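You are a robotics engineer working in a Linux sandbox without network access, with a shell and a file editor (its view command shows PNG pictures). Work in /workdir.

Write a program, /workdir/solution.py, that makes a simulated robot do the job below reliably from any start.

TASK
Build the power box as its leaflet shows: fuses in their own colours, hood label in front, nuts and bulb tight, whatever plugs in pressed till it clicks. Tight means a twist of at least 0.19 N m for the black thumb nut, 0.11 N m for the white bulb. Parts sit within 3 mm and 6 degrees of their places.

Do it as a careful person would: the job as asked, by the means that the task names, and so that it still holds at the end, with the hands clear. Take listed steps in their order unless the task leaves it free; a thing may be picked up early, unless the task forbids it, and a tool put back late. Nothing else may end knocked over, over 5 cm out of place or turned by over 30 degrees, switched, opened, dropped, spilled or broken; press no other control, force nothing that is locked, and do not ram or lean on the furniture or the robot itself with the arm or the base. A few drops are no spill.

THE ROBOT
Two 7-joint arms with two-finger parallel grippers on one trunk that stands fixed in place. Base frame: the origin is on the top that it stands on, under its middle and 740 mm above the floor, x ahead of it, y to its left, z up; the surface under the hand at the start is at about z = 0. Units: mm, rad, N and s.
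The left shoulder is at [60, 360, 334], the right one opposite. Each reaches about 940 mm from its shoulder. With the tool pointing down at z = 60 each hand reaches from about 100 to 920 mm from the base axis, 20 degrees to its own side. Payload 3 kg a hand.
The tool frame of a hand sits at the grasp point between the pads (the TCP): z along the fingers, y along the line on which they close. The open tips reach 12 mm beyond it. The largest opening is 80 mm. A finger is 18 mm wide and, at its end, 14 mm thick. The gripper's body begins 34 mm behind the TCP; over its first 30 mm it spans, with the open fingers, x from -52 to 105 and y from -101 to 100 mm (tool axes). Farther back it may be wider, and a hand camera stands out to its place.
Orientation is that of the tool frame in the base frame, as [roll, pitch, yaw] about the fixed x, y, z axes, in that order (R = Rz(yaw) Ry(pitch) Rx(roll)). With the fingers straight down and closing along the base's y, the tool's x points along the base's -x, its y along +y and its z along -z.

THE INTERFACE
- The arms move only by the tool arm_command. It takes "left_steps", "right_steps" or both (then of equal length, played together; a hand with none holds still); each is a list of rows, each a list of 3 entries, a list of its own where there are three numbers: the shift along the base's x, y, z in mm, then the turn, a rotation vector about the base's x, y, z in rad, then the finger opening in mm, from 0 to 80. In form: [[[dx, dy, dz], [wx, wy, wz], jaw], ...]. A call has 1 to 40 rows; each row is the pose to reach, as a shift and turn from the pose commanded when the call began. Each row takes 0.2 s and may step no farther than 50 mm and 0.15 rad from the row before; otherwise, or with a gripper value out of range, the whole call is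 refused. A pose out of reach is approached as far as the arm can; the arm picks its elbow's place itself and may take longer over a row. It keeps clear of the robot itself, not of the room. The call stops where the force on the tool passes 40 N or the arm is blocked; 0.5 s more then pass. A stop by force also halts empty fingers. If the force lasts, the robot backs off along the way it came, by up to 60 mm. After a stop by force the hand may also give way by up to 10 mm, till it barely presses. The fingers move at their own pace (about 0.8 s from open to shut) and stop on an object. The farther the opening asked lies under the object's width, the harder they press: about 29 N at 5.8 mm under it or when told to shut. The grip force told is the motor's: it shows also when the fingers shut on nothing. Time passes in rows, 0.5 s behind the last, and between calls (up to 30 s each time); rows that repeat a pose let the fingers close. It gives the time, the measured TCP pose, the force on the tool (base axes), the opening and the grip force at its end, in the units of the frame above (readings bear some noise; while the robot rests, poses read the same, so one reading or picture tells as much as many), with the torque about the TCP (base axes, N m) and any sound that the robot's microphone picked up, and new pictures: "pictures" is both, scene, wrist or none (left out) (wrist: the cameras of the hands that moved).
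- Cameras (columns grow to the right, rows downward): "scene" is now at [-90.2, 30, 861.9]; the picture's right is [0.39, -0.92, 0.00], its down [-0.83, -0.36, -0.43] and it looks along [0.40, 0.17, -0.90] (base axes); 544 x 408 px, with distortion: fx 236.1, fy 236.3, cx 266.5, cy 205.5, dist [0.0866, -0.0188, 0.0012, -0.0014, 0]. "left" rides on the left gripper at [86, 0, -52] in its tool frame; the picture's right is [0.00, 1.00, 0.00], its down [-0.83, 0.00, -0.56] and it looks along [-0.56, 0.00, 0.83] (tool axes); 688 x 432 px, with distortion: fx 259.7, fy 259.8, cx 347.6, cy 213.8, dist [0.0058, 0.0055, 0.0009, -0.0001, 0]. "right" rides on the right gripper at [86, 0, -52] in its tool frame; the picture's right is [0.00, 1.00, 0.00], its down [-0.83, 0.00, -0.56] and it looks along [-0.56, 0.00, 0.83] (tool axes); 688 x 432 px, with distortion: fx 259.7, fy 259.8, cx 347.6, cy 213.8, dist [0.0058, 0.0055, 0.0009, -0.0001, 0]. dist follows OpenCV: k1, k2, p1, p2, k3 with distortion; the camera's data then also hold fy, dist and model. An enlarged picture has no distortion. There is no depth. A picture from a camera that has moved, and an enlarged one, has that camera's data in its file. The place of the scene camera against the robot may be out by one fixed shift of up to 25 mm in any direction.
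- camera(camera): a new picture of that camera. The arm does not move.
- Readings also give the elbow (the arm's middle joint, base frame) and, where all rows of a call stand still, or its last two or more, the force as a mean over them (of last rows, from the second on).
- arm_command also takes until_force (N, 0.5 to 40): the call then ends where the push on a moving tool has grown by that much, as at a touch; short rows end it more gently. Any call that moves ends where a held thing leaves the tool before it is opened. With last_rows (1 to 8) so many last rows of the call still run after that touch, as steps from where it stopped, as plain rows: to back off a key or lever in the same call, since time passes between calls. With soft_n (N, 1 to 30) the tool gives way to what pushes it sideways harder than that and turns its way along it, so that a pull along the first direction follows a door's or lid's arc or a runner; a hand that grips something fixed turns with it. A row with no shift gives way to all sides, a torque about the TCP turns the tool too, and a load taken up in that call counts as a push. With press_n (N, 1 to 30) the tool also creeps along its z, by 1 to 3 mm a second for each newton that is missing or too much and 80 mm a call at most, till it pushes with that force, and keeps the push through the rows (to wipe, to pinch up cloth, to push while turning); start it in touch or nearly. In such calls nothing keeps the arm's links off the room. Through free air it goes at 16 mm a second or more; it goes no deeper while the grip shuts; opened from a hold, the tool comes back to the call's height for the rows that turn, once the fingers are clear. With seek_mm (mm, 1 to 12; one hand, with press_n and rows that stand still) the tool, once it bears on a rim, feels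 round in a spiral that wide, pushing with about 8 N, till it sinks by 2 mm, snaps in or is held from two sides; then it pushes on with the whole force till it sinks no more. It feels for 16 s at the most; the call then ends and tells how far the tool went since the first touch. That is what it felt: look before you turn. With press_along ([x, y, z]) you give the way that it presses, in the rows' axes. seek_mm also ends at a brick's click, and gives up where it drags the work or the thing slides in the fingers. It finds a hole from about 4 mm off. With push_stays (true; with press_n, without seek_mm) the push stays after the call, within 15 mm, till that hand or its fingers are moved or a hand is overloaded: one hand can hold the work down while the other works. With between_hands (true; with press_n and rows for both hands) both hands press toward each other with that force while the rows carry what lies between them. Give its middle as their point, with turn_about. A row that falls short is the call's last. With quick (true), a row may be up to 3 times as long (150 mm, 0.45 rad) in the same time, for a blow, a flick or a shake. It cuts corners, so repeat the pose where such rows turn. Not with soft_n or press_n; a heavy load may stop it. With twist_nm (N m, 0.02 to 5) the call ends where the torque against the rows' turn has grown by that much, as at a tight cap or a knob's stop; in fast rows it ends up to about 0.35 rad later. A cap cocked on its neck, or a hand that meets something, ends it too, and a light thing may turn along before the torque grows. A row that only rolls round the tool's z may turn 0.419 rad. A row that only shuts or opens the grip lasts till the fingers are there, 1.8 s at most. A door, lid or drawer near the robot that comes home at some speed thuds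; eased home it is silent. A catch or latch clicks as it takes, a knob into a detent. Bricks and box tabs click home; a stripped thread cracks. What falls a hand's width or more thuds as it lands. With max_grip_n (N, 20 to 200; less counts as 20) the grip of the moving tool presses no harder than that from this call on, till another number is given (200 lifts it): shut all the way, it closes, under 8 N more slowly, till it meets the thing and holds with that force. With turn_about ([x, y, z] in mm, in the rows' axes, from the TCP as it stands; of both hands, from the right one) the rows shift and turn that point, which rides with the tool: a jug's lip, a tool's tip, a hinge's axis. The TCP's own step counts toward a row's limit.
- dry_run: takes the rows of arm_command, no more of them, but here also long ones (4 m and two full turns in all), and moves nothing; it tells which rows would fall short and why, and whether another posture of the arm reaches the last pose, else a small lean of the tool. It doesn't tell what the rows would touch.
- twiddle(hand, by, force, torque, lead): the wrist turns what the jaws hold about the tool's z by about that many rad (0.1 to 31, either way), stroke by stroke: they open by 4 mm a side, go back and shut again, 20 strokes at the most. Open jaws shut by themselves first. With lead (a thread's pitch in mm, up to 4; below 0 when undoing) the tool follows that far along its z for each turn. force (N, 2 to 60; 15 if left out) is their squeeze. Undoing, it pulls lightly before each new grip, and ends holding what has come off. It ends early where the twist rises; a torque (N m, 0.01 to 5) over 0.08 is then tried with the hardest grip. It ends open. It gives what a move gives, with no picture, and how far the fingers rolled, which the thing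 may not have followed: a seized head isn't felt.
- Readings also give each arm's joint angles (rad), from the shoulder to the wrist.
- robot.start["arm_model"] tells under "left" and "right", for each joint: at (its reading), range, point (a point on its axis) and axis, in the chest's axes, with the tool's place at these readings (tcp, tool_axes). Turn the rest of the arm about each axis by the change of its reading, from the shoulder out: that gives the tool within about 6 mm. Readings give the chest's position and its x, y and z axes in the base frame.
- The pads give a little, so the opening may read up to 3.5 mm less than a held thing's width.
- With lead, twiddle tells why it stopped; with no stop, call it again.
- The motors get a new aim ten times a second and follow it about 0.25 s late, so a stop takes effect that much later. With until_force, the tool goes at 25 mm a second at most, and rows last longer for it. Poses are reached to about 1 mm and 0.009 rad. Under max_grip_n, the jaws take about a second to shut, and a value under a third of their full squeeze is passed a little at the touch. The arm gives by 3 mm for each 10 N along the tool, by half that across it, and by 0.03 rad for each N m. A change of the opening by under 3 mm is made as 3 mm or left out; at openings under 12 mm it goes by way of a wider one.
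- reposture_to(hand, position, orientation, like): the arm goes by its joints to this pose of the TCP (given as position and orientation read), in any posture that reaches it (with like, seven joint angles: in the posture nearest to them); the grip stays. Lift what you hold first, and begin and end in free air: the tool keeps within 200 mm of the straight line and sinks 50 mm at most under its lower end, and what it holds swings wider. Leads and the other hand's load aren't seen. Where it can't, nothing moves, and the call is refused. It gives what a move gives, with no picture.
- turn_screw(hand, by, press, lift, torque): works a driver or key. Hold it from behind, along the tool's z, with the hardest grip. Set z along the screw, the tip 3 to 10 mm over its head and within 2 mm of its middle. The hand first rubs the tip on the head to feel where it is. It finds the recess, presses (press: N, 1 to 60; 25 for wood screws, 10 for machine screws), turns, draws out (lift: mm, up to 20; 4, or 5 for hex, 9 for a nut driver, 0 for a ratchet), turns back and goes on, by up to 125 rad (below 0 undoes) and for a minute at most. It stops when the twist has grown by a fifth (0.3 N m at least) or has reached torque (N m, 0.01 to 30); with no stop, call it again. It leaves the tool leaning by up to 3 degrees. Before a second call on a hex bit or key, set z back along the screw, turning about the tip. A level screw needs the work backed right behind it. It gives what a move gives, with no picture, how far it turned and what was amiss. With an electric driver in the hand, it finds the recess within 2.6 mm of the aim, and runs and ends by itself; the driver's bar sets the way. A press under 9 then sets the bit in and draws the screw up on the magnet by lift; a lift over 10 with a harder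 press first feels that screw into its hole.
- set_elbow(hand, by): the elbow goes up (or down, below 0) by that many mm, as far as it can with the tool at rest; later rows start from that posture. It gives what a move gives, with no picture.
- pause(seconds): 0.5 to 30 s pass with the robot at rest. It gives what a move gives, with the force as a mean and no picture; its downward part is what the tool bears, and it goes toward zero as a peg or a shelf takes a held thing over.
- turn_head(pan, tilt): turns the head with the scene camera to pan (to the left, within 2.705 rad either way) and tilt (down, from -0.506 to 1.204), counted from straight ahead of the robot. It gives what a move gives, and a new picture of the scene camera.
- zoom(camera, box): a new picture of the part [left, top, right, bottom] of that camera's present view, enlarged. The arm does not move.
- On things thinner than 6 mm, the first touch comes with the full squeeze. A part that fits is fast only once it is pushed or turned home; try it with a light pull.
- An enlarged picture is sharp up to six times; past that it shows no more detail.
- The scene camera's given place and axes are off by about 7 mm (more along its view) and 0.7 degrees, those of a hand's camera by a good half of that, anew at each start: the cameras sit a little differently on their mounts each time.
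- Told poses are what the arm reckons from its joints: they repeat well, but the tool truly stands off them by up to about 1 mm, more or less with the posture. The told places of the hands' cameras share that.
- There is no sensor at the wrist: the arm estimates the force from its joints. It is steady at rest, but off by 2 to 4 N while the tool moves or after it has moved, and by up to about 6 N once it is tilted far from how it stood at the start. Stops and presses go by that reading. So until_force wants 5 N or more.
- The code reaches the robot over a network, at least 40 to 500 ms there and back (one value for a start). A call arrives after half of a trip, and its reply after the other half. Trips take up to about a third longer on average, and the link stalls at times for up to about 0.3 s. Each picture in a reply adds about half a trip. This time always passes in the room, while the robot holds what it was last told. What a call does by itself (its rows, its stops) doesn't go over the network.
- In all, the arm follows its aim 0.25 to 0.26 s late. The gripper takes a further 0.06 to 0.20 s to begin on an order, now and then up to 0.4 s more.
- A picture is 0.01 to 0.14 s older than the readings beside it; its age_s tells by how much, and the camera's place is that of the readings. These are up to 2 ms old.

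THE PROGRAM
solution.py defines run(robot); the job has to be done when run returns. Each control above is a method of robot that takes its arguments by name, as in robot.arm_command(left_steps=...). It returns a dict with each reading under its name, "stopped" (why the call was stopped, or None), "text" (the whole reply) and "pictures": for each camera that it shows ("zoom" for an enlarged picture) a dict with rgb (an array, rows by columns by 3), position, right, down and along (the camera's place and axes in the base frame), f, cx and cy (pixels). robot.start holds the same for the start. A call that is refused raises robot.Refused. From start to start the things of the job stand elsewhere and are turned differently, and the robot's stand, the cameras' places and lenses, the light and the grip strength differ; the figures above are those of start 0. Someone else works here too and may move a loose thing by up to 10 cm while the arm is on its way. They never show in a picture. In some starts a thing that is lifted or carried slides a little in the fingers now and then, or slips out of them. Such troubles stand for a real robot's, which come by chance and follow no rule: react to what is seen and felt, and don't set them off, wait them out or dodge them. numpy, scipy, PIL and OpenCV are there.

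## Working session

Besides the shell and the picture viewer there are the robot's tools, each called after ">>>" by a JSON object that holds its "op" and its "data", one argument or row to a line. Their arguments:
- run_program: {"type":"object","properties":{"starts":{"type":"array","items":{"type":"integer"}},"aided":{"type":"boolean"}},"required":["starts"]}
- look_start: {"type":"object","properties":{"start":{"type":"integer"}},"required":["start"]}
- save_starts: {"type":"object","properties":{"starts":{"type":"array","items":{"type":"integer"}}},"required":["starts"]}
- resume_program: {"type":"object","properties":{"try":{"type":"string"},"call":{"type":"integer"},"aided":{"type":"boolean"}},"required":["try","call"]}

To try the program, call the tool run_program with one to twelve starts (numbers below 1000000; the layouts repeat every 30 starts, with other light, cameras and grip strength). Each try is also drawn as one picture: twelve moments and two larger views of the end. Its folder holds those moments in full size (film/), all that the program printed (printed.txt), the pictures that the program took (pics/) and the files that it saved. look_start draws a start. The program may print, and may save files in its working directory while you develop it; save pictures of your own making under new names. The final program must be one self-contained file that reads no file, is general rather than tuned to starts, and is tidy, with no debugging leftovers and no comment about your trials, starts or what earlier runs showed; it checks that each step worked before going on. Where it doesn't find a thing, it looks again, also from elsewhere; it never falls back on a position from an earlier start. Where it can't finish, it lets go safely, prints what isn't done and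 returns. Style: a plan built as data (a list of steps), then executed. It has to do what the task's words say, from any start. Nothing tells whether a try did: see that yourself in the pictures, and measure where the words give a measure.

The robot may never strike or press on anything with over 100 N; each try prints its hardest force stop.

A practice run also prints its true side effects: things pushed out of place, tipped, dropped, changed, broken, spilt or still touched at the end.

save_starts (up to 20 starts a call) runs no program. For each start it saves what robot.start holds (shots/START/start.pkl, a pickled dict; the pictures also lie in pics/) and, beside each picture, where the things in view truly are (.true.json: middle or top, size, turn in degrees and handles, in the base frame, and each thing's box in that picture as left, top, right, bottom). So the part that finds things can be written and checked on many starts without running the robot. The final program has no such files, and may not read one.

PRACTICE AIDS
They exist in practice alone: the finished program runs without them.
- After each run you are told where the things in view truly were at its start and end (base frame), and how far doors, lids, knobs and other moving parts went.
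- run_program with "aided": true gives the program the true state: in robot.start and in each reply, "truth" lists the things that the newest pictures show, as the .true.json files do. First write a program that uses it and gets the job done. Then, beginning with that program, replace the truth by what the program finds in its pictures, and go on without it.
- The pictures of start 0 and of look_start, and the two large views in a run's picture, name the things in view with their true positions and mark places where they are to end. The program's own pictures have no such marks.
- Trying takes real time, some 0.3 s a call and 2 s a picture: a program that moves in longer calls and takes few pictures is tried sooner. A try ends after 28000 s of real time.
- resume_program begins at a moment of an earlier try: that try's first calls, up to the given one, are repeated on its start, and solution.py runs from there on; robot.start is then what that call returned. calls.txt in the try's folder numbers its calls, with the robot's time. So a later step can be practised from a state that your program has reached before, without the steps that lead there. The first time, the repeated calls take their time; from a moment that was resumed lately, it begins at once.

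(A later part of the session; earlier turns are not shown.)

>>> {"op": "run_program", "data": {
  "starts": [2]
}}

```text
start 2: the program ran to its end; ended at 1 s after 8 calls; force stops 0; side effects: none; picture: runs/004_start2/film.png
truly, at the start (base frame, mm): power box chassis middle [302.0, 302.0, 51.0], turned 88.0 degrees; large blue cell middle [149.0, 168.0, 34.0], turned 0.0 degrees; large blue cell middle [640.0, -3.0, 34.0], turned -102.0 degrees; large blue cell middle [89.0, 86.0, 34.0], turned 32.0 degrees; large blue cell middle [365.0, 100.0, 34.0], turned 74.0 degrees; large blue cell middle [222.0, -145.0, 34.0], turned 168.0 degrees; large blue cell middle [237.0, 78.0, 34.0], turned 76.0 degrees; contact plate middle [460.0, 348.0, 9.0], turned 105.0 degrees; red fuse middle [500.0, 198.0, 5.0], turned -18.0 degrees; blue fuse middle [445.0, 20.0, 25.0], turned -90.0 degrees; yellow relay middle [375.0, -4.0, 20.0], turned -19.0 degrees; charger board middle [445.0, -89.0, 34.0], turned -90.0 degrees; black thumb nut middle [420.0, 219.0, 8.0], turned -72.0 degrees; black thumb nut middle [495.0, 160.0, 8.0], turned -87.0 degrees; orange hood middle [208.0, 616.0, 68.0], turned 158.0 degrees; red isolator plug middle [443.0, -220.0, 21.0], turned 138.0 degrees
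truly, at the end (base frame, mm): power box chassis middle [302.0, 302.0, 51.0], turned 88.0 degrees; large blue cell middle [149.0, 168.0, 34.0], turned 0.0 degrees; large blue cell middle [640.0, -3.0, 34.0], turned -102.0 degrees; large blue cell middle [89.0, 86.0, 34.0], turned 32.0 degrees; large blue cell middle [365.0, 100.0, 34.0], turned 74.0 degrees; large blue cell middle [222.0, -145.0, 34.0], turned 168.0 degrees; large blue cell middle [237.0, 78.0, 34.0], turned 76.0 degrees; contact plate middle [460.0, 348.0, 9.0], turned 105.0 degrees; red fuse middle [500.0, 198.0, 5.0], turned -18.0 degrees; blue fuse middle [445.0, 20.0, 25.0], turned -90.0 degrees; yellow relay middle [375.0, -4.0, 20.0], turned -19.0 degrees; charger board middle [445.0, -89.0, 34.0], turned -90.0 degrees; black thumb nut middle [420.0, 219.0, 8.0], turned -72.0 degrees; black thumb nut middle [495.0, 160.0, 8.0], turned -87.0 degrees; orange hood middle [208.0, 616.0, 68.0], turned 158.0 degrees; red isolator plug middle [443.0, -220.0, 21.0], turned 138.0 degrees
, 'rgb': (410, 544, 3)} ['stopped', 'text', '3.24 times; it has an f, cx and cy of its own', 'pictures']
3.24 times; it has an f, cx and cy of its own
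{'position': array([-94.2,  43.1, 864. ]), 'right': array([ 0.5475, -0.8368,  0.    ]), 'down': array([-0.7437, -0.4866, -0.4585]), 'along': array([ 0.3837,  0.251 , -0.8887]), 'f': 1783.4, 'cx': -31.0, 'cy': 969.6, 'age_s': 0.104, 'rgb': (410, 544, 3)} ['stopped', 'text', '7.05 times; it has an f, cx and cy of its own', 'pictures']
{'position': array([-94.2,  43.1, 864. ]), 'right': array([ 0.5475, -0.8368,  0.    ]), 'down': array([-0.7437, -0.4866, -0.4585]), 'along': array([ 0.3837,  0.251 , -0.8887]), 'f': 1764.6, 'cx': -433.4, 'cy': 889.5, 'age_s': 0.117, 'rgb': (410, 544, 3)} ['stopped', 'text', '6.98 times; it has an f, cx and cy of its own', 'pictures']
{'position': array([-94.2,  43.1, 864. ]), 'right': array([ 0.5475, -0.8368,  0.    ]), 'down': array([-0.7437, -0.4865, -0.4585]), 'along': array([ 0.3837,  0.251 , -0.8887]), 'f': 1750.9, 'cx': 41.3, 'cy': 687.9, 'age_s': 0.119, 'rgb': (410, 544, 3)} ['stopped', 'text', '6.93 times; it has an f, cx and cy of its own', 'pictures']
{'position': array([-94.2,  43.1, 864. ]), 'right': array([ 0.5475, -0.8368,  0.    ]), 'down': array([-0.7437, -0.4865, -0.4585]), 'along': array([ 0.3837,  0.251 , -0.8887]), 'f': 1741.8, 'cx': -328.4, 'cy': 582.5, 'age_s': 0.098, 'rgb': (410, 544, 3)} ['stopped', 'text', '6.89 times; it has an f, cx and cy of its own', 'pictures']
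{'position': array([-94.2,  43.1, 864. ]), 'right': array([ 0.5475, -0.8368,  0.    ]), 'down': array([-0.7437, -0.4865, -0.4585]), 'along': array([ 0.3837,  0.251 , -0.8887]), 'f': 1384.8, 'cx': 198.3, 'cy': 248.4, 'age_s': 0.111, 'rgb': (410, 544, 3)} ['stopped', 'text', '5.48 times; it has an f, cx and cy of its own', 'pictures']
{'position': array([-94.2,  43.1, 864. ]), 'right': array([ 0.5475, -0.8368,  0.    ]), 'down': array([-0.7437, -0.4865, -0.4585]), 'along': array([ 0.3837,  0.251 , -0.8887]), 'f': 1425.3, 'cx': -300.1, 'cy': 179.7, 'age_s': 0.103, 'rgb': (410, 544, 3)} ['stopped', 'text', '5.64 times; it has an f, cx and cy of its own', 'pictures']
{'position': array([-94.2,  43.1, 864. ]), 'right': array([ 0.5475, -0.8368,  0.    ]), 'down': array([-0.7437, -0.4865, -0.4585]), 'along': array([ 0.3837,  0.251 , -0.8887]), 'f': 1753.1, 'cx': -662.9, 'cy': -129.9, 'age_s': 0.096, 'rgb': (410, 544, 3)} ['stopped', 'text', '6.93 times; it has an f, cx and cy of its own', 'pictures']
```

```bash
cd /workdir; ls -R runs/004*; cat runs/004*/printed.txt runs/004*/calls.txt
```

```text
runs/004_start2:
calls.txt
film
film.png
pics
printed.txt
solution.py

runs/004_start2/film:
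00_0s.png
01_0s.png
02_0s.png
03_0s.png
04_0s.png
05_0s.png
06_1s.png
07_1s.png
08_1s.png
09_1s.png
10_1s.png
11_1s.png

runs/004_start2/pics:
000_left.json
000_left.png
000_right.json
000_right.png
000_scene.json
000_scene.png
001_zoom.json
001_zoom.png
002_zoom.json
002_zoom.png
003_zoom.json
003_zoom.png
004_zoom.json
004_zoom.png
005_zoom.json
005_zoom.png
006_zoom.json
006_zoom.png
007_zoom.json
007_zoom.png
008_zoom.json
008_zoom.png
{'position': array([-94.2,  43.1, 864. ]), 'right': array([ 0.5475, -0.8368,  0.    ]), 'down': array([-0.7437, -0.4866, -0.4585]), 'along': array([ 0.3837,  0.251 , -0.8887]), 'f': 819.4, 'cx': 46.9, 'cy': 490.6, 'age_s': 0.111, 'rgb': (410, 544, 3)} ['stopped', 'text', '3.24 times; it has an f, cx and cy of its own', 'pictures']
3.24 times; it has an f, cx and cy of its own
{'position': array([-94.2,  43.1, 864. ]), 'right': array([ 0.5475, -0.8368,  0.    ]), 'down': array([-0.7437, -0.4866, -0.4585]), 'along': array([ 0.3837,  0.251 , -0.8887]), 'f': 1783.4, 'cx': -31.0, 'cy': 969.6, 'age_s': 0.104, 'rgb': (410, 544, 3)} ['stopped', 'text', '7.05 times; it has an f, cx and cy of its own', 'pictures']
{'position': array([-94.2,  43.1, 864. ]), 'right': array([ 0.5475, -0.8368,  0.    ]), 'down': array([-0.7437, -0.4866, -0.4585]), 'along': array([ 0.3837,  0.251 , -0.8887]), 'f': 1764.6, 'cx': -433.4, 'cy': 889.5, 'age_s': 0.117, 'rgb': (410, 544, 3)} ['stopped', 'text', '6.98 times; it has an f, cx and cy of its own', 'pictures']
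{'position': array([-94.2,  43.1, 864. ]), 'right': array([ 0.5475, -0.8368,  0.    ]), 'down': array([-0.7437, -0.4865, -0.4585]), 'along': array([ 0.3837,  0.251 , -0.8887]), 'f': 1750.9, 'cx': 41.3, 'cy': 687.9, 'age_s': 0.119, 'rgb': (410, 544, 3)} ['stopped', 'text', '6.93 times; it has an f, cx and cy of its own', 'pictures']
{'position': array([-94.2,  43.1, 864. ]), 'right': array([ 0.5475, -0.8368,  0.    ]), 'down': array([-0.7437, -0.4865, -0.4585]), 'along': array([ 0.3837,  0.251 , -0.8887]), 'f': 1741.8, 'cx': -328.4, 'cy': 582.5, 'age_s': 0.098, 'rgb': (410, 544, 3)} ['stopped', 'text', '6.89 times; it has an f, cx and cy of its own', 'pictures']
{'position': array([-94.2,  43.1, 864. ]), 'right': array([ 0.5475, -0.8368,  0.    ]), 'down': array([-0.7437, -0.4865, -0.4585]), 'along': array([ 0.3837,  0.251 , -0.8887]), 'f': 1384.8, 'cx': 198.3, 'cy': 248.4, 'age_s': 0.111, 'rgb': (410, 544, 3)} ['stopped', 'text', '5.48 times; it has an f, cx and cy of its own', 'pictures']
{'position': array([-94.2,  43.1, 864. ]), 'right': array([ 0.5475, -0.8368,  0.    ]), 'down': array([-0.7437, -0.4865, -0.4585]), 'along': array([ 0.3837,  0.251 , -0.8887]), 'f': 1425.3, 'cx': -300.1, 'cy': 179.7, 'age_s': 0.103, 'rgb': (410, 544, 3)} ['stopped', 'text', '5.64 times; it has an f, cx and cy of its own', 'pictures']
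{'position': array([-94.2,  43.1, 864. ]), 'right': array([ 0.5475, -0.8368,  0.    ]), 'down': array([-0.7437, -0.4865, -0.4585]), 'along': array([ 0.3837,  0.251 , -0.8887]), 'f': 1753.1, 'cx': -662.9, 'cy': -129.9, 'age_s': 0.096, 'rgb': (410, 544, 3)} ['stopped', 'text', '6.93 times; it has an f, cx and cy of its own', 'pictures']
1 0.1 s zoom
2 0.3 s zoom
3 0.5 s zoom
4 0.6 s zoom
5 0.8 s zoom
6 1.0 s zoom
7 1.1 s zoom
8 1.3 s zoom
```

```bash
cd /workdir; cat > dev/mont.py <<'EOF'
#!/usr/bin/env python3
"""mont.py out cols scale files... : montage"""
import sys, cv2, numpy as np, os
def mont(out, cols, scale, files, labels=None):
    ims=[]
    for i,f in enumerate(files):
        im=cv2.imread(f) if isinstance(f,str) else f.copy()
        if scale!=1: im=cv2.resize(im,None,fx=scale,fy=scale,interpolation=cv2.INTER_CUBIC if scale>1 else cv2.INTER_AREA)
        lab=labels[i] if labels else (os.path.basename(f)[:-4] if isinstance(f,str) else str(i))
        cv2.putText(im,lab,(3,14),0,.45,(0,0,0),3);cv2.putText(im,lab,(3,14),0,.45,(0,255,255),1)
        ims.append(im)
    h=max(i.shape[0] for i in ims);w=max(i.shape[1] for i in ims)
    rows=(len(ims)+cols-1)//cols
    M=np.zeros((rows*h,cols*w,3),np.uint8)
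    for k,im in enumerate(ims):
        M[k//cols*h:k//cols*h+im.shape[0],k%cols*w:k%cols*w+im.shape[1]]=im
    cv2.imwrite(out,M)
if __name__=='__main__':
    mont(sys.argv[1],int(sys.argv[2]),float(sys.argv[3]),sys.argv[4:])
EOF
python3 dev/mont.py dev/v/a.png 2 1.7 runs/004*/pics/00[2-5]_zoom.png; python3 dev/mont.py dev/v/b.png 2 1.4 runs/004*/pics/00[1678]_zoom.png
```

```text
(no output)
```

View /workdir/dev/v/a.png

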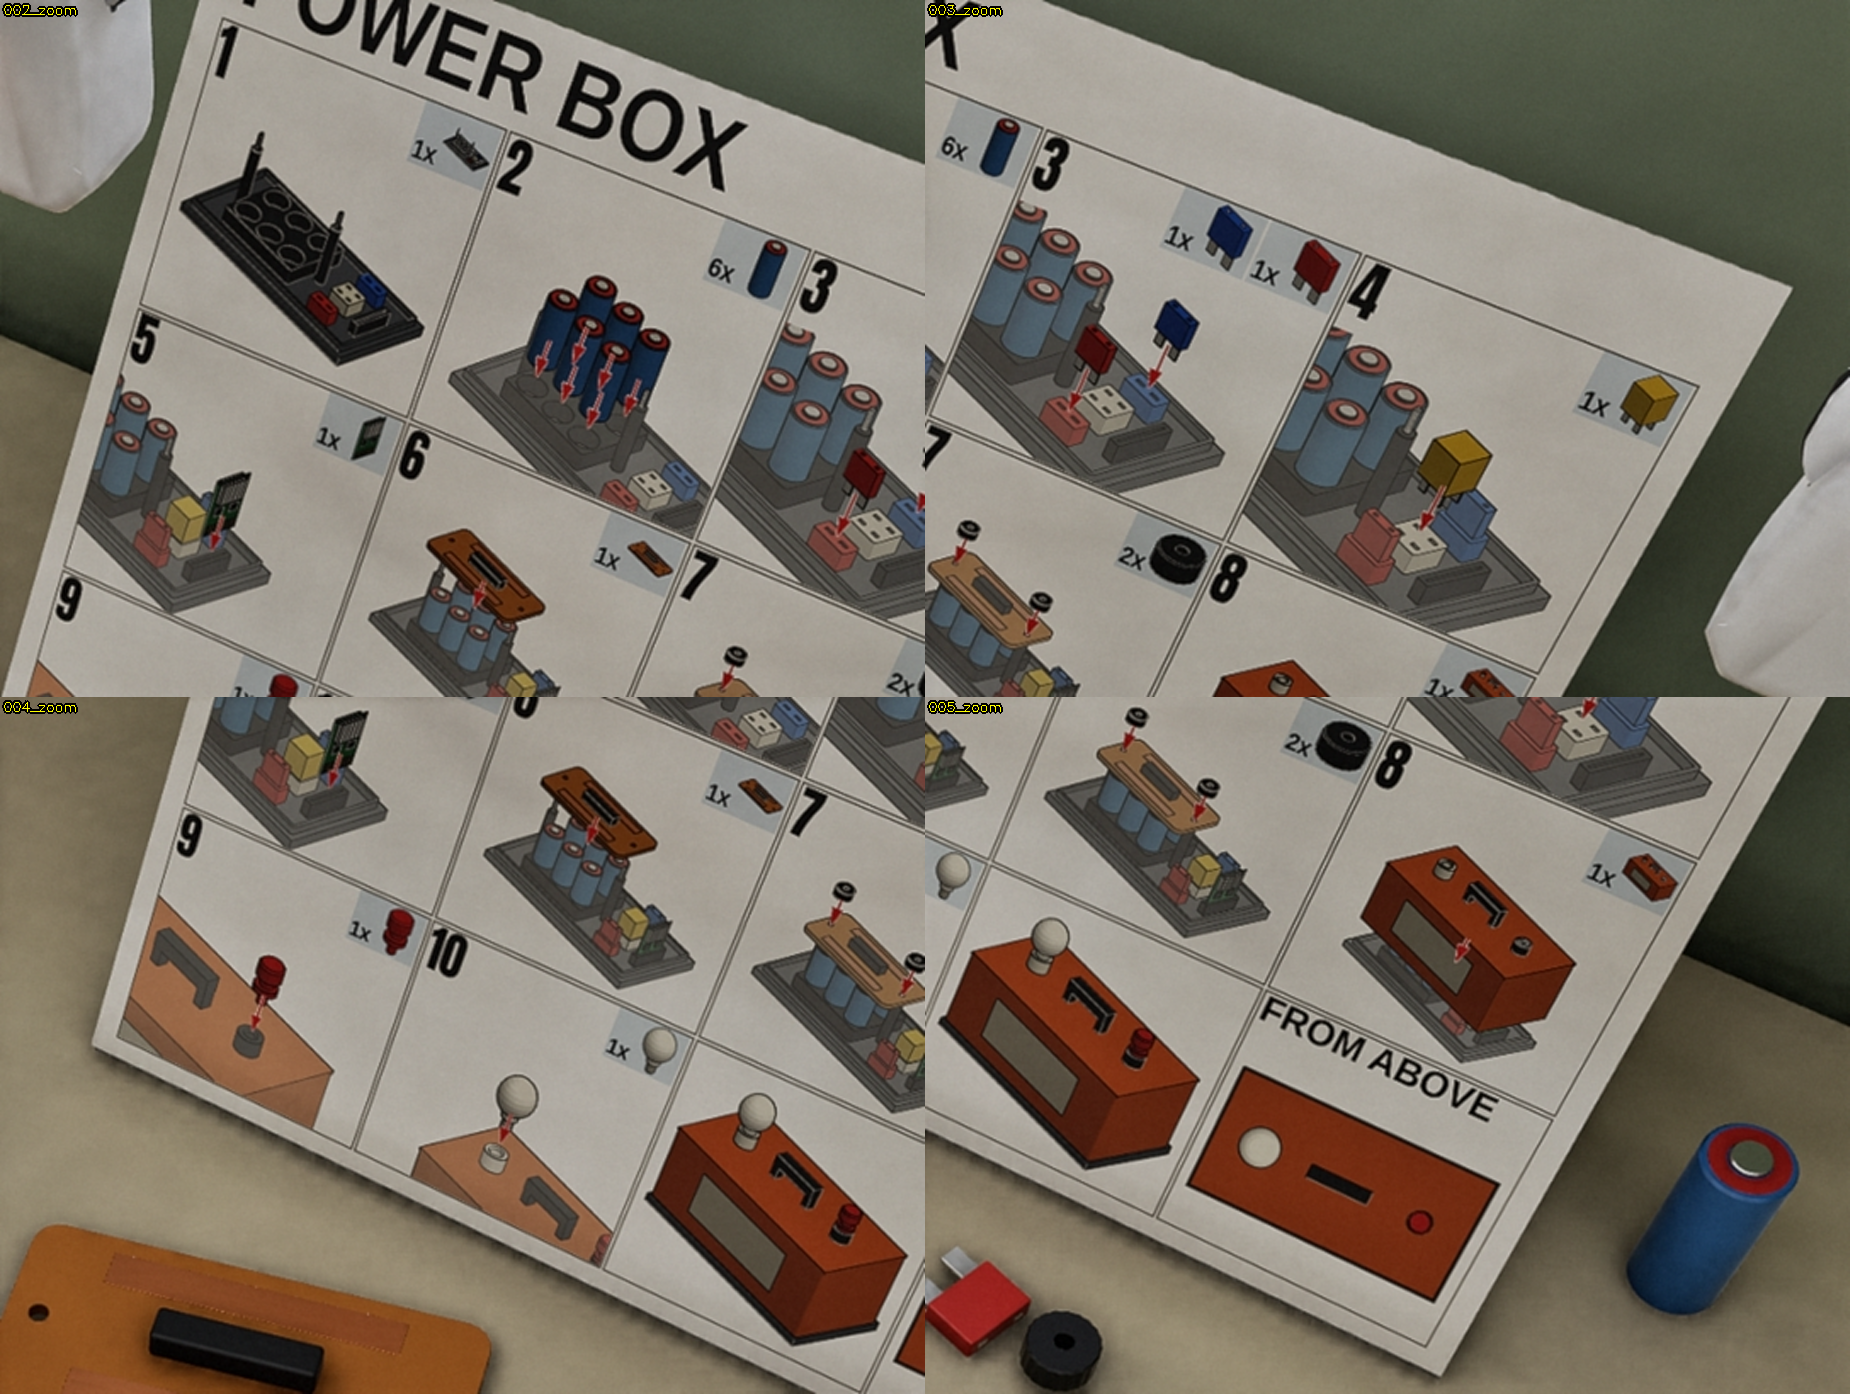

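View /workdir/dev/v/b.png

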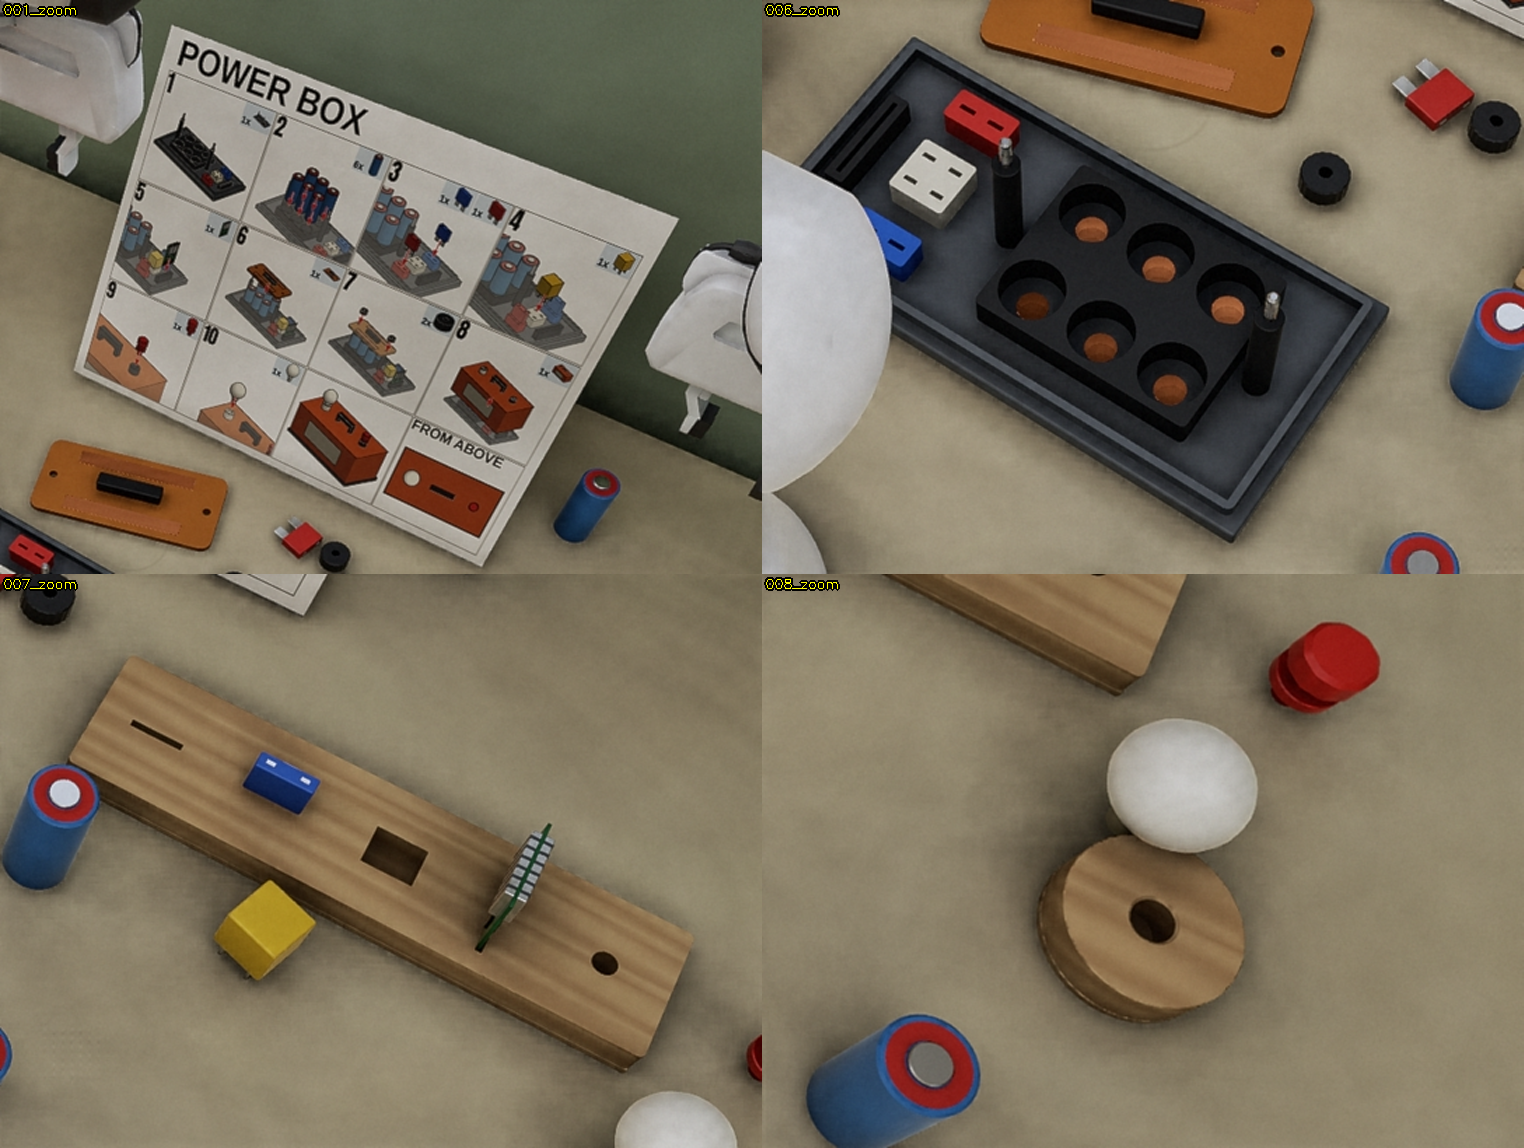

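```bash
cd /workdir; python3 -c "
import json,pickle,collections
D=collections.defaultdict(lambda: collections.defaultdict(list))
for s in range(30):
    t=json.load(open(f'shots/{s}/pics/000_scene.true.json'))['things']
    for x in t:
        D[x['name']][(tuple(x['size']),x['centre'][2],x['tilt'],tuple(x['foot_top_z']))].append(s)
        for k in x:
            if k not in ('name','centre','size','yaw','tilt','foot_top_z','box'): print(s,x)
for n in D:
    print(n)
    for k,v in D[n].items(): print('   ',k,sorted(set(v)))
"
python3 -c "
import cv2, numpy as np
ims=[]
for s in range(10,30):
    im=cv2.imread(f'/workdir/shots/{s}/pics/000_scene.png')[70:330,110:490]
    cv2.putText(im,str(s),(10,250),0,.7,(0,255,255),2)
    ims.append(im)
cv2.imwrite('/workdir/dev/v/a.png',np.vstack([np.hstack(ims[i*5:i*5+5]) for i in range(4)]))
"
```

```text
power box chassis
    ((290.0, 146.0, 101.0), 51.0, 0, (0.0, 101.0)) [0, 1, 2, 3, 4, 5, 6, 7, 8, 9, 10, 11, 12, 13, 14, 15, 16, 17, 18, 19, 20, 21, 22, 23, 24, 25, 26, 27, 28, 29]
large blue cell
    ((32.0, 32.0, 68.0), 34.0, 0, (0.0, 68.0)) [0, 1, 2, 3, 4, 5, 6, 7, 8, 9, 10, 11, 12, 13, 14, 15, 16, 17, 18, 19, 20, 21, 22, 23, 24, 25, 26, 27, 28, 29]
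contact plate
    ((168.0, 80.0, 18.0), 9.0, 0, (0.0, 18.0)) [0, 1, 2, 3, 4, 5, 6, 7, 8, 9, 10, 11, 12, 13, 14, 15, 16, 17, 18, 19, 20, 21, 22, 23, 24, 25, 26, 27, 28, 29]
red fuse
    ((29.0, 9.0, 34.0), 25.0, 0, (8.0, 42.0)) [0, 1, 3, 4, 5, 6, 7, 8, 9, 10, 11, 12, 13, 14, 15, 16, 17, 18, 19, 20, 22, 24, 25, 26, 27, 28, 29]
    ((29.0, 9.0, 34.0), 5.0, 90, (0.0, 9.0)) [2, 21]
    ((29.0, 9.0, 34.0), 15.0, 90, (0.0, 29.0)) [23]
blue fuse
    ((29.0, 9.0, 34.0), 25.0, 0, (8.0, 42.0)) [0, 1, 2, 3, 5, 6, 7, 8, 9, 10, 11, 12, 13, 14, 15, 16, 17, 18, 19, 20, 21, 22, 24, 25, 26, 27, 28, 29]
    ((29.0, 9.0, 34.0), 26.0, 0, (9.0, 43.0)) [4, 23]
yellow relay
    ((28.0, 28.0, 39.0), 20.0, 0, (0.0, 39.0)) [0, 1, 2, 3, 5, 6, 7, 8, 9, 10, 11, 12, 13, 14, 15, 16, 17, 18, 19, 20, 21, 22, 23, 24, 25, 26, 27, 28, 29]
    ((28.0, 28.0, 39.0), 14.0, 90, (0.0, 28.0)) [4]
charger board
    ((10.0, 48.0, 58.0), 34.0, 3, (5.0, 63.0)) [0, 1, 2, 3, 4, 5, 6, 7, 8, 9, 10, 11, 12, 13, 14, 15, 16, 17, 18, 19, 20, 21, 22, 23, 24, 25, 26, 27, 28, 29]
black thumb nut
    ((25.0, 25.0, 15.0), 8.0, 0, (0.0, 15.0)) [0, 1, 2, 3, 4, 5, 6, 7, 8, 9, 10, 11, 12, 13, 14, 15, 16, 17, 18, 19, 20, 21, 22, 23, 24, 25, 26, 27, 28, 29]
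orange hood
    ((284.0, 140.0, 135.0), 68.0, 0, (0.0, 135.0)) [0, 1, 2, 3, 4, 5, 6, 7, 8, 9, 10, 11, 12, 13, 14, 15, 16, 17, 18, 19, 20, 21, 22, 23, 24, 25, 26, 27, 28, 29]
red isolator plug
    ((26.0, 26.0, 42.0), 27.0, 0, (6.0, 48.0)) [0, 3, 5, 6, 7, 8, 12, 16, 17, 19, 23, 25, 29]
    ((26.0, 26.0, 42.0), 12.0, 86, (-7.0, 32.0)) [1]
    ((26.0, 26.0, 42.0), 21.0, 0, (0.0, 42.0)) [2, 4, 9, 10, 11, 13, 14, 15, 20, 22, 26, 27, 28]
    ((26.0, 26.0, 42.0), 21.0, 180, (0.0, 42.0)) [18, 21]
    ((26.0, 26.0, 42.0), 13.0, 86, (-7.0, 32.0)) [24]
white bulb
    ((45.0, 45.0, 66.0), 33.0, 0, (0.0, 66.0)) [1, 5]
    ((45.0, 45.0, 66.0), 39.0, 0, (6.0, 72.0)) [7, 14]
```

View /workdir/dev/v/a.png

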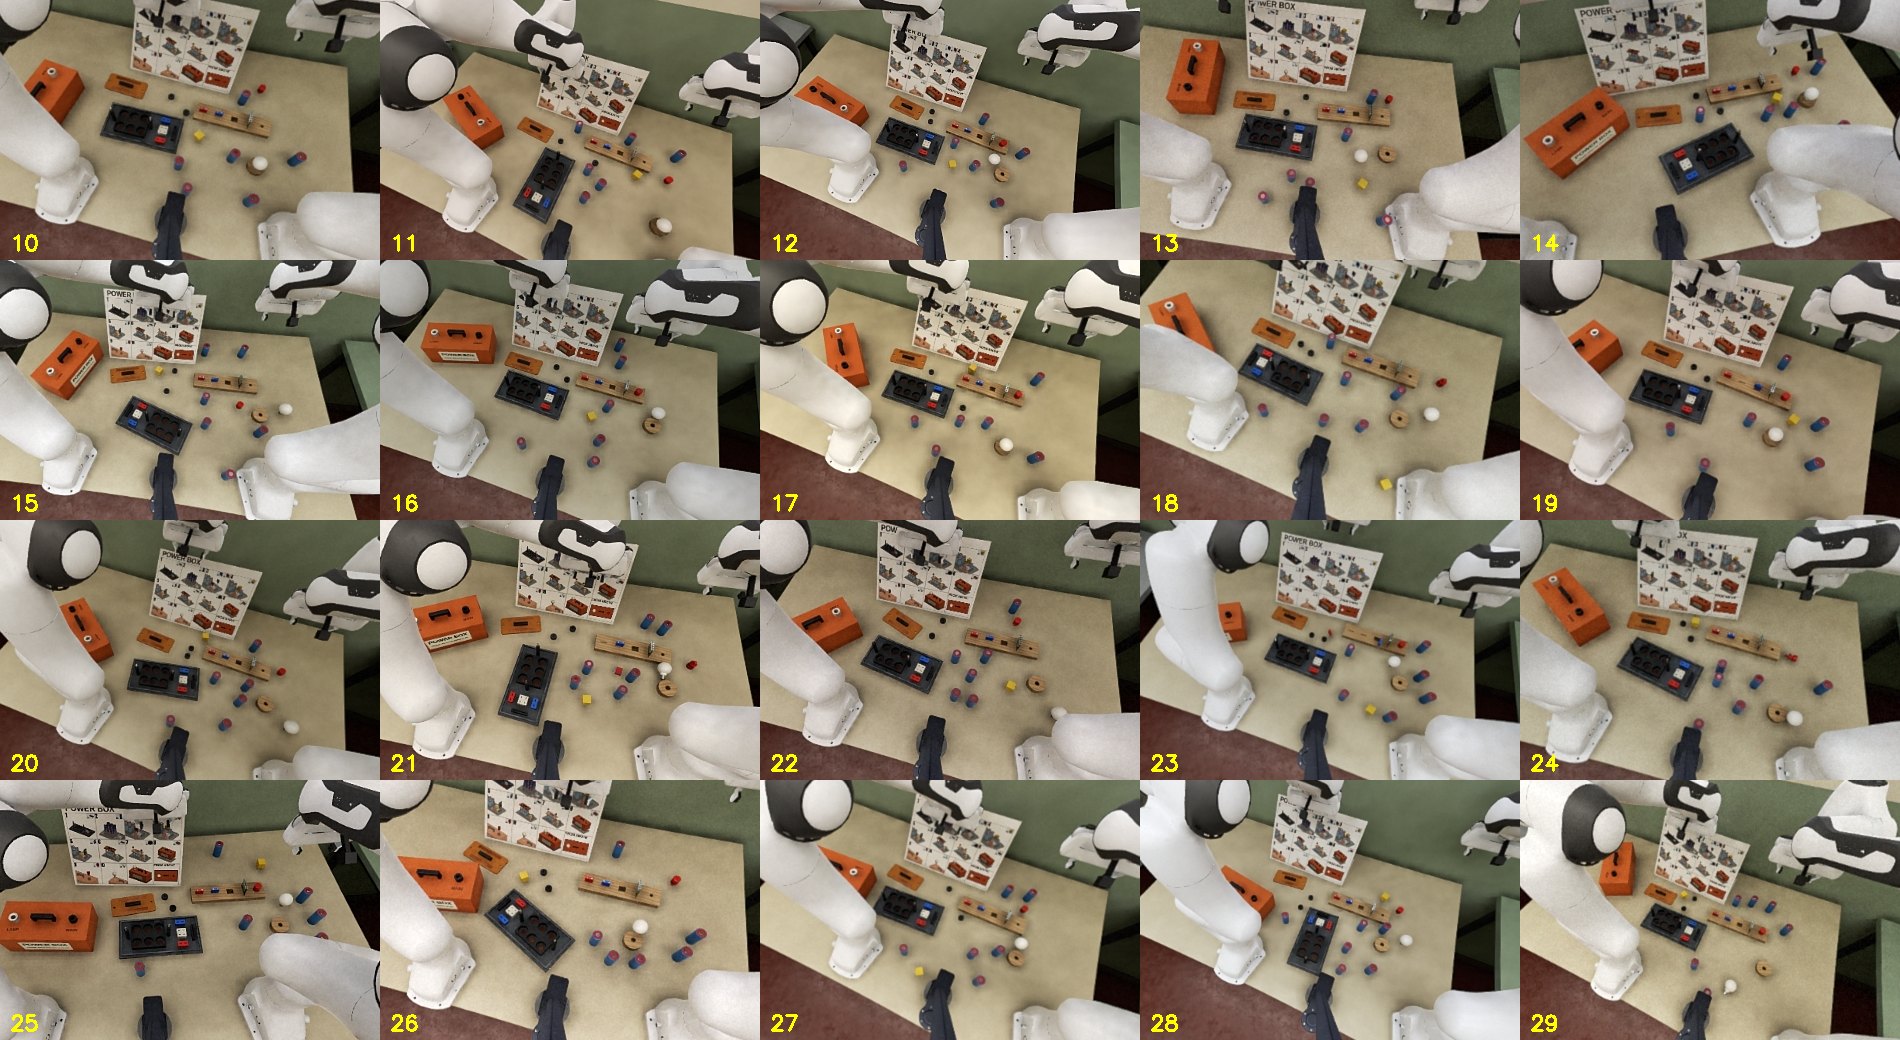

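View /workdir/runs/004_start2/film.png

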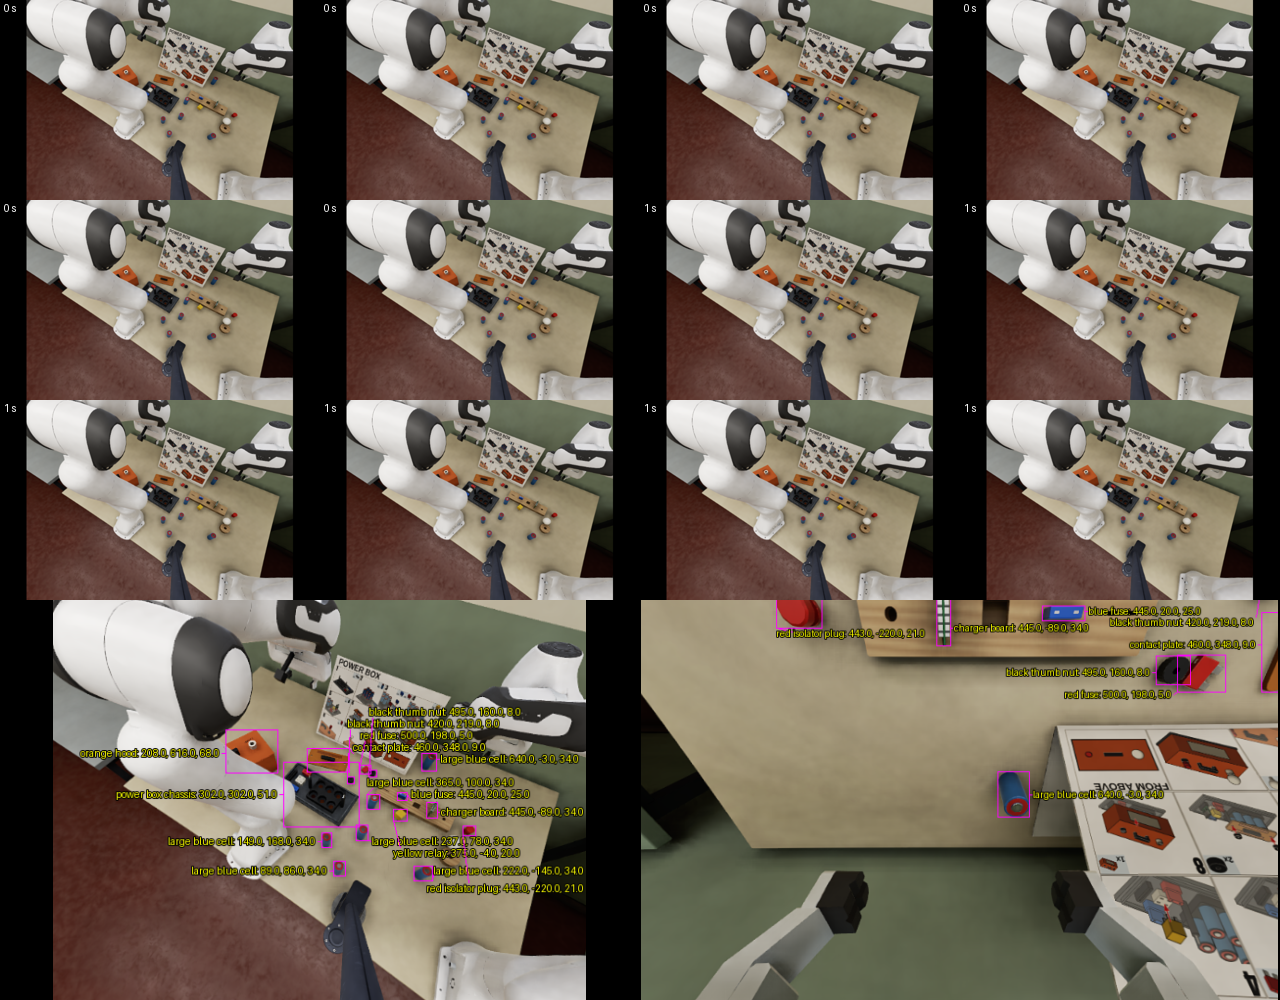

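```bash
cd /workdir; cat > dev/xl.py <<'EOF'
"""exploration helpers (development only)"""
import numpy as np, cv2, pickle, time
from scipy.spatial.transform import Rotation as Rot
np.set_printoptions(precision=3,suppress=True,linewidth=160)
def Rz(a): return Rot.from_rotvec([0,0,a]).as_matrix()
def Ry(a): return Rot.from_rotvec([0,a,0]).as_matrix()
def Rx(a): return Rot.from_rotvec([a,0,0]).as_matrix()
DOWN=np.diag([-1.,1,-1])
def down(yaw,pitch=0,roll=0): return Rz(np.radians(yaw))@DOWN@Ry(np.radians(pitch))@Rx(np.radians(roll))
class X:
    def __init__(s,robot):
        s.r=robot; s.st=dict(robot.start); s.jaw={h:s.st[h+'_gripper_width'] for h in('left','right')}; s.log=[]
    def up(s,r):
        s.st.update({k:v for k,v in r.items()}); return r
    def pose(s,h):
        return np.array(s.st[h+'_position']),Rot.from_euler('xyz',s.st[h+'_orientation']).as_matrix()
    def go(s,h,p=None,R=None,jaw=None,step=45,hold=0,d=None,ang=.14,**kw):
        p0,R0=s.pose(h)
        dp=np.zeros(3) if p is None else np.array(p,float)-p0
        if d is not None: dp=np.array(d,float)
        w=np.zeros(3) if R is None else Rot.from_matrix(R@R0.T).as_rotvec()
        if jaw is not None: s.jaw[h]=jaw
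        n=int(max(1,np.ceil(np.linalg.norm(dp)/step),np.ceil(np.linalg.norm(w)/ang)))
        rows=[[list(dp*k/n),list(w*k/n),s.jaw[h]] for k in range(1,n+1)]
        rows+=[rows[-1]]*hold
        r=s.up(s.r.arm_command(**{h+'_steps':rows},**kw))
        if r['stopped']: print('STOP',r['stopped'])
        return r
    def say(s,h,tag=''):
        st=s.st
        print(tag,'t',st['time_s'],st[h+'_position'],st[h+'_orientation'],'F',st[h+'_contact_force'],'T',st[h+'_wrist_torque'],'w',st[h+'_gripper_width'],st[h+'_grip_force'],'q',st[h+'_joint angles'])
    def cam(s,h,tag=''):
        p=s.r.camera(camera=h)['pictures'][h]; return s.keep(h,p,tag)
    def keep(s,h,p,tag):
        p=dict(p); p['hand']=h; p['tag']=tag
        if h!='scene': p['tcp'],p['R']=s.pose(h); p['w']=s.st[h+'_gripper_width']; p['q']=s.st[h+'_joint angles']
        s.log.append(p); return p
    def zoom(s,h,box,tag=''):
        return s.keep(h,s.r.zoom(camera=h,box=[int(round(b)) for b in box])['pictures']['zoom'],tag)
    def zoom_at(s,h,P,size,tag=''):
        """zoom on world point P, picture 'size' mm high"""
        p,R=s.pose(h); c=p+R@[86,0,-52]; C=R@np.array([[0,1,0],[-.8266,0,-.5628],[-.5628,0,.8266]]).T
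        v=C.T@(np.array(P)-c); u=260*v[:2]/v[2]+[344,216]; hh=min(216,max(36,260*size/2/v[2])); hw=hh*688/432
        u=np.clip(u,[hw,hh],[688-hw,432-hh])
        return s.zoom(h,[u[0]-hw,u[1]-hh,u[0]+hw,u[1]+hh],tag)
    def aim(s,h,P,dist,yaw,pitch=0,roll=0,off=0,**kw):
        """put camera so that P is at dist on a ray 'off' degrees from the optical axis (negative = more vertical)"""
        R=down(yaw,pitch,roll); a=np.radians(34.25+off)
        c=np.array(P,float)-R@np.array([-np.sin(a),0,np.cos(a)])*dist
        return s.go(h,c-R@[86,0,-52],R,**kw)
    def save(s,name='log.pkl'):
        pickle.dump(s.log,open(name,'wb'))
EOF
cat > solution.py <<'EOF'
import sys; sys.path.insert(0,'/workdir/dev')
from xl import *
def run(robot):
    x=X(robot); h='left'
    t=time.time()
    r=x.go(h,[400,200,250],down(0)); print(r['text']); print(list(r)); print(time.time()-t)
    C=np.array([252,179,20.])
    for yaw,pitch,off in [(0,0,-10),(-60,0,-10),(-120,0,-10),(-180,0,-10),(-90,20,-10),(-45,-20,-10),(40,0,0)]:
        t=time.time()
        r=x.aim(h,C,260,yaw,pitch,off=off); x.say(h,'aim'); t1=time.time()
        x.cam(h,'wide'); t2=time.time()
        for dy in (-85,0,85):
            x.zoom_at(h,C+[0,dy,0],125)
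        print('times',t1-t,t2-t1,time.time()-t2)
    for w in (80,40,20,0):
        x.go(h,jaw=w); x.say(h,'jaw'); x.cam(h,'jaw')
        x.zoom(h,[230,270,458,413],'jaw')
    x.save()
EOF
```

```text
(no output)
```

>>> {"op": "run_program", "data": {
  "starts": [0]
}}

```text
start 0: the program ran to its end; ended at 28 s after 48 calls; force stops 0; side effects: none; picture: runs/005_start0/film.png
truly, at the start (base frame, mm): power box chassis middle [252.0, 179.0, 51.0], turned -95.0 degrees; large blue cell middle [94.0, 80.0, 34.0], turned -170.0 degrees; large blue cell middle [262.0, -22.0, 34.0], turned 94.0 degrees; large blue cell middle [249.0, -90.0, 34.0], turned 104.0 degrees; large blue cell middle [538.0, -120.0, 34.0], turned 176.0 degrees; large blue cell middle [84.0, -116.0, 34.0], turned -70.0 degrees; large blue cell middle [542.0, -62.0, 34.0], turned 120.0 degrees; contact plate middle [421.0, 328.0, 9.0], turned -102.0 degrees; red fuse middle [395.0, 30.0, 25.0], turned -90.0 degrees; blue fuse middle [395.0, -30.0, 25.0], turned -90.0 degrees; yellow relay middle [437.0, 187.0, 20.0], turned 88.0 degrees; charger board middle [395.0, -139.0, 34.0], turned -90.0 degrees; black thumb nut middle [388.0, 158.0, 8.0], turned -121.0 degrees; black thumb nut middle [456.0, 141.0, 8.0], turned 101.0 degrees; orange hood middle [387.0, 592.0, 68.0], turned 128.0 degrees; red isolator plug middle [395.0, -190.0, 27.0], turned -90.0 degrees
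truly, at the end (base frame, mm): power box chassis middle [252.0, 179.0, 51.0], turned -95.0 degrees; large blue cell middle [94.0, 80.0, 34.0], turned -170.0 degrees; large blue cell middle [262.0, -22.0, 34.0], turned 94.0 degrees; large blue cell middle [249.0, -90.0, 34.0], turned 104.0 degrees; large blue cell middle [538.0, -120.0, 34.0], turned 176.0 degrees; large blue cell middle [84.0, -116.0, 34.0], turned -70.0 degrees; large blue cell middle [542.0, -62.0, 34.0], turned 120.0 degrees; contact plate middle [421.0, 328.0, 9.0], turned -102.0 degrees; red fuse middle [395.0, 30.0, 25.0], turned -90.0 degrees; blue fuse middle [395.0, -30.0, 25.0], turned -90.0 degrees; yellow relay middle [437.0, 187.0, 20.0], turned 88.0 degrees; charger board middle [395.0, -139.0, 34.0], turned -90.0 degrees; black thumb nut middle [388.0, 158.0, 8.0], turned -121.0 degrees; black thumb nut middle [456.0, 141.0, 8.0], turned 101.0 degrees; orange hood middle [387.0, 592.0, 68.0], turned 128.0 degrees; red isolator plug middle [395.0, -190.0, 27.0], turned -90.0 degrees
ight_position', 'right_orientation', 'right_contact_force', 'right_wrist_torque', 'right_gripper_width', 'right_grip_force', 'right_joint angles', 'right_elbow', "left joints allow a turn about the tool's z of", 'chest position', 'chest axes', 'head pan, tilt', 'pictures']
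0.6405625343322754
aim t 3.4 [231.4, 178.9, 204.4] [3.138, 0.005, 3.14] F [0.5, -0.6, 0.4] T [0.1, 0.01, 0.23] w 80.0 0.0 q [-0.091, -1.464, 1.152, 3.035, 1.141, 1.503, 0.005]
times 0.9173927307128906 0.8540661334991455 2.1135847568511963
aim t 6.3 [241.8, 196.7, 205.6] [-3.136, -0.005, 2.091] F [-1.0, -1.6, -0.8] T [0.11, -0.17, 0.24] w 80.0 0.1 q [-0.216, -1.578, 1.178, 3.033, 1.178, 1.625, -1.166]
times 1.3270881175994873 1.205110788345337 2.2064647674560547
aim t 9.2 [262.8, 197.6, 204.8] [-3.141, 0.002, 1.049] F [-1.2, -0.5, 0.1] T [-0.1, -0.21, 0.16] w 80.0 0.1 q [-0.243, -1.365, 1.136, 3.007, 1.115, 1.424, -2.213]
times 1.0133490562438965 0.9119899272918701 2.0553700923919678
aim t 12.1 [272.4, 178.0, 205.4] [-3.138, -0.005, 0.0] F [-0.4, 0.0, 0.0] T [-0.03, 0.06, 0.11] w 80.0 0.0 q [-0.199, -1.176, 1.103, 2.965, 1.044, 1.255, -3.175]
times 1.0231037139892578 1.132436752319336 2.1668365001678467
aim t 15.7 [252.3, 136.3, 201.0] [3.133, -0.351, 1.58] F [-0.4, -0.4, 0.4] T [0.06, -0.01, 0.16] w 80.0 0.1 q [-0.304, -1.422, 1.36, 2.733, 0.969, 1.548, -1.456]
times 1.505481481552124 0.8493180274963379 2.1072096824645996
aim t 17.9 [226.7, 180.2, 195.3] [3.068, -0.04, 1.92] F [-0.7, -1.4, -0.1] T [0.19, -0.2, 0.13] w 80.0 0.1 q [-0.098, -1.721, 1.302, 3.033, 1.255, 1.693, -1.225]
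times 0.7794146537780762 0.9276518821716309 2.0800256729125977
aim t 21.9 [205.9, 139.6, 183.1] [-3.14, 0.0, -2.439] F [-0.5, 0.6, -0.2] T [0.02, -0.14, 0.2] w 80.0 0.0 q [0.0, -1.478, 1.285, 3.004, 1.276, 1.517, 0.836]
times 1.4809670448303223 0.8183896541595459 1.8689279556274414
jaw t 23.4 [205.8, 139.6, 183.0] [-3.138, 0.0, -2.442] F [-1.3, 0.8, -1.3] T [0.03, -0.16, 0.2] w 80.0 0.2 q [0.002, -1.478, 1.286, 3.004, 1.278, 1.515, 0.834]
jaw t 24.9 [205.8, 139.6, 183.0] [-3.138, 0.0, -2.442] F [-1.3, 0.8, -1.3] T [0.02, -0.16, 0.19] w 39.9 0.0 q [0.002, -1.478, 1.286, 3.004, 1.278, 1.515, 0.834]
jaw t 26.2 [205.8, 139.6, 183.0] [-3.138, 0.0, -2.442] F [-1.4, 0.8, -1.3] T [0.02, -0.17, 0.2] w 19.9 0.0 q [0.002, -1.478, 1.286, 3.004, 1.278, 1.515, 0.834]
jaw t 27.8 [205.8, 139.6, 182.9] [-3.138, 0.0, -2.442] F [-1.4, 0.8, -1.3] T [0.02, -0.16, 0.2] w 0.0 21.8 q [0.002, -1.478, 1.286, 3.004, 1.278, 1.515, 0.834]
```

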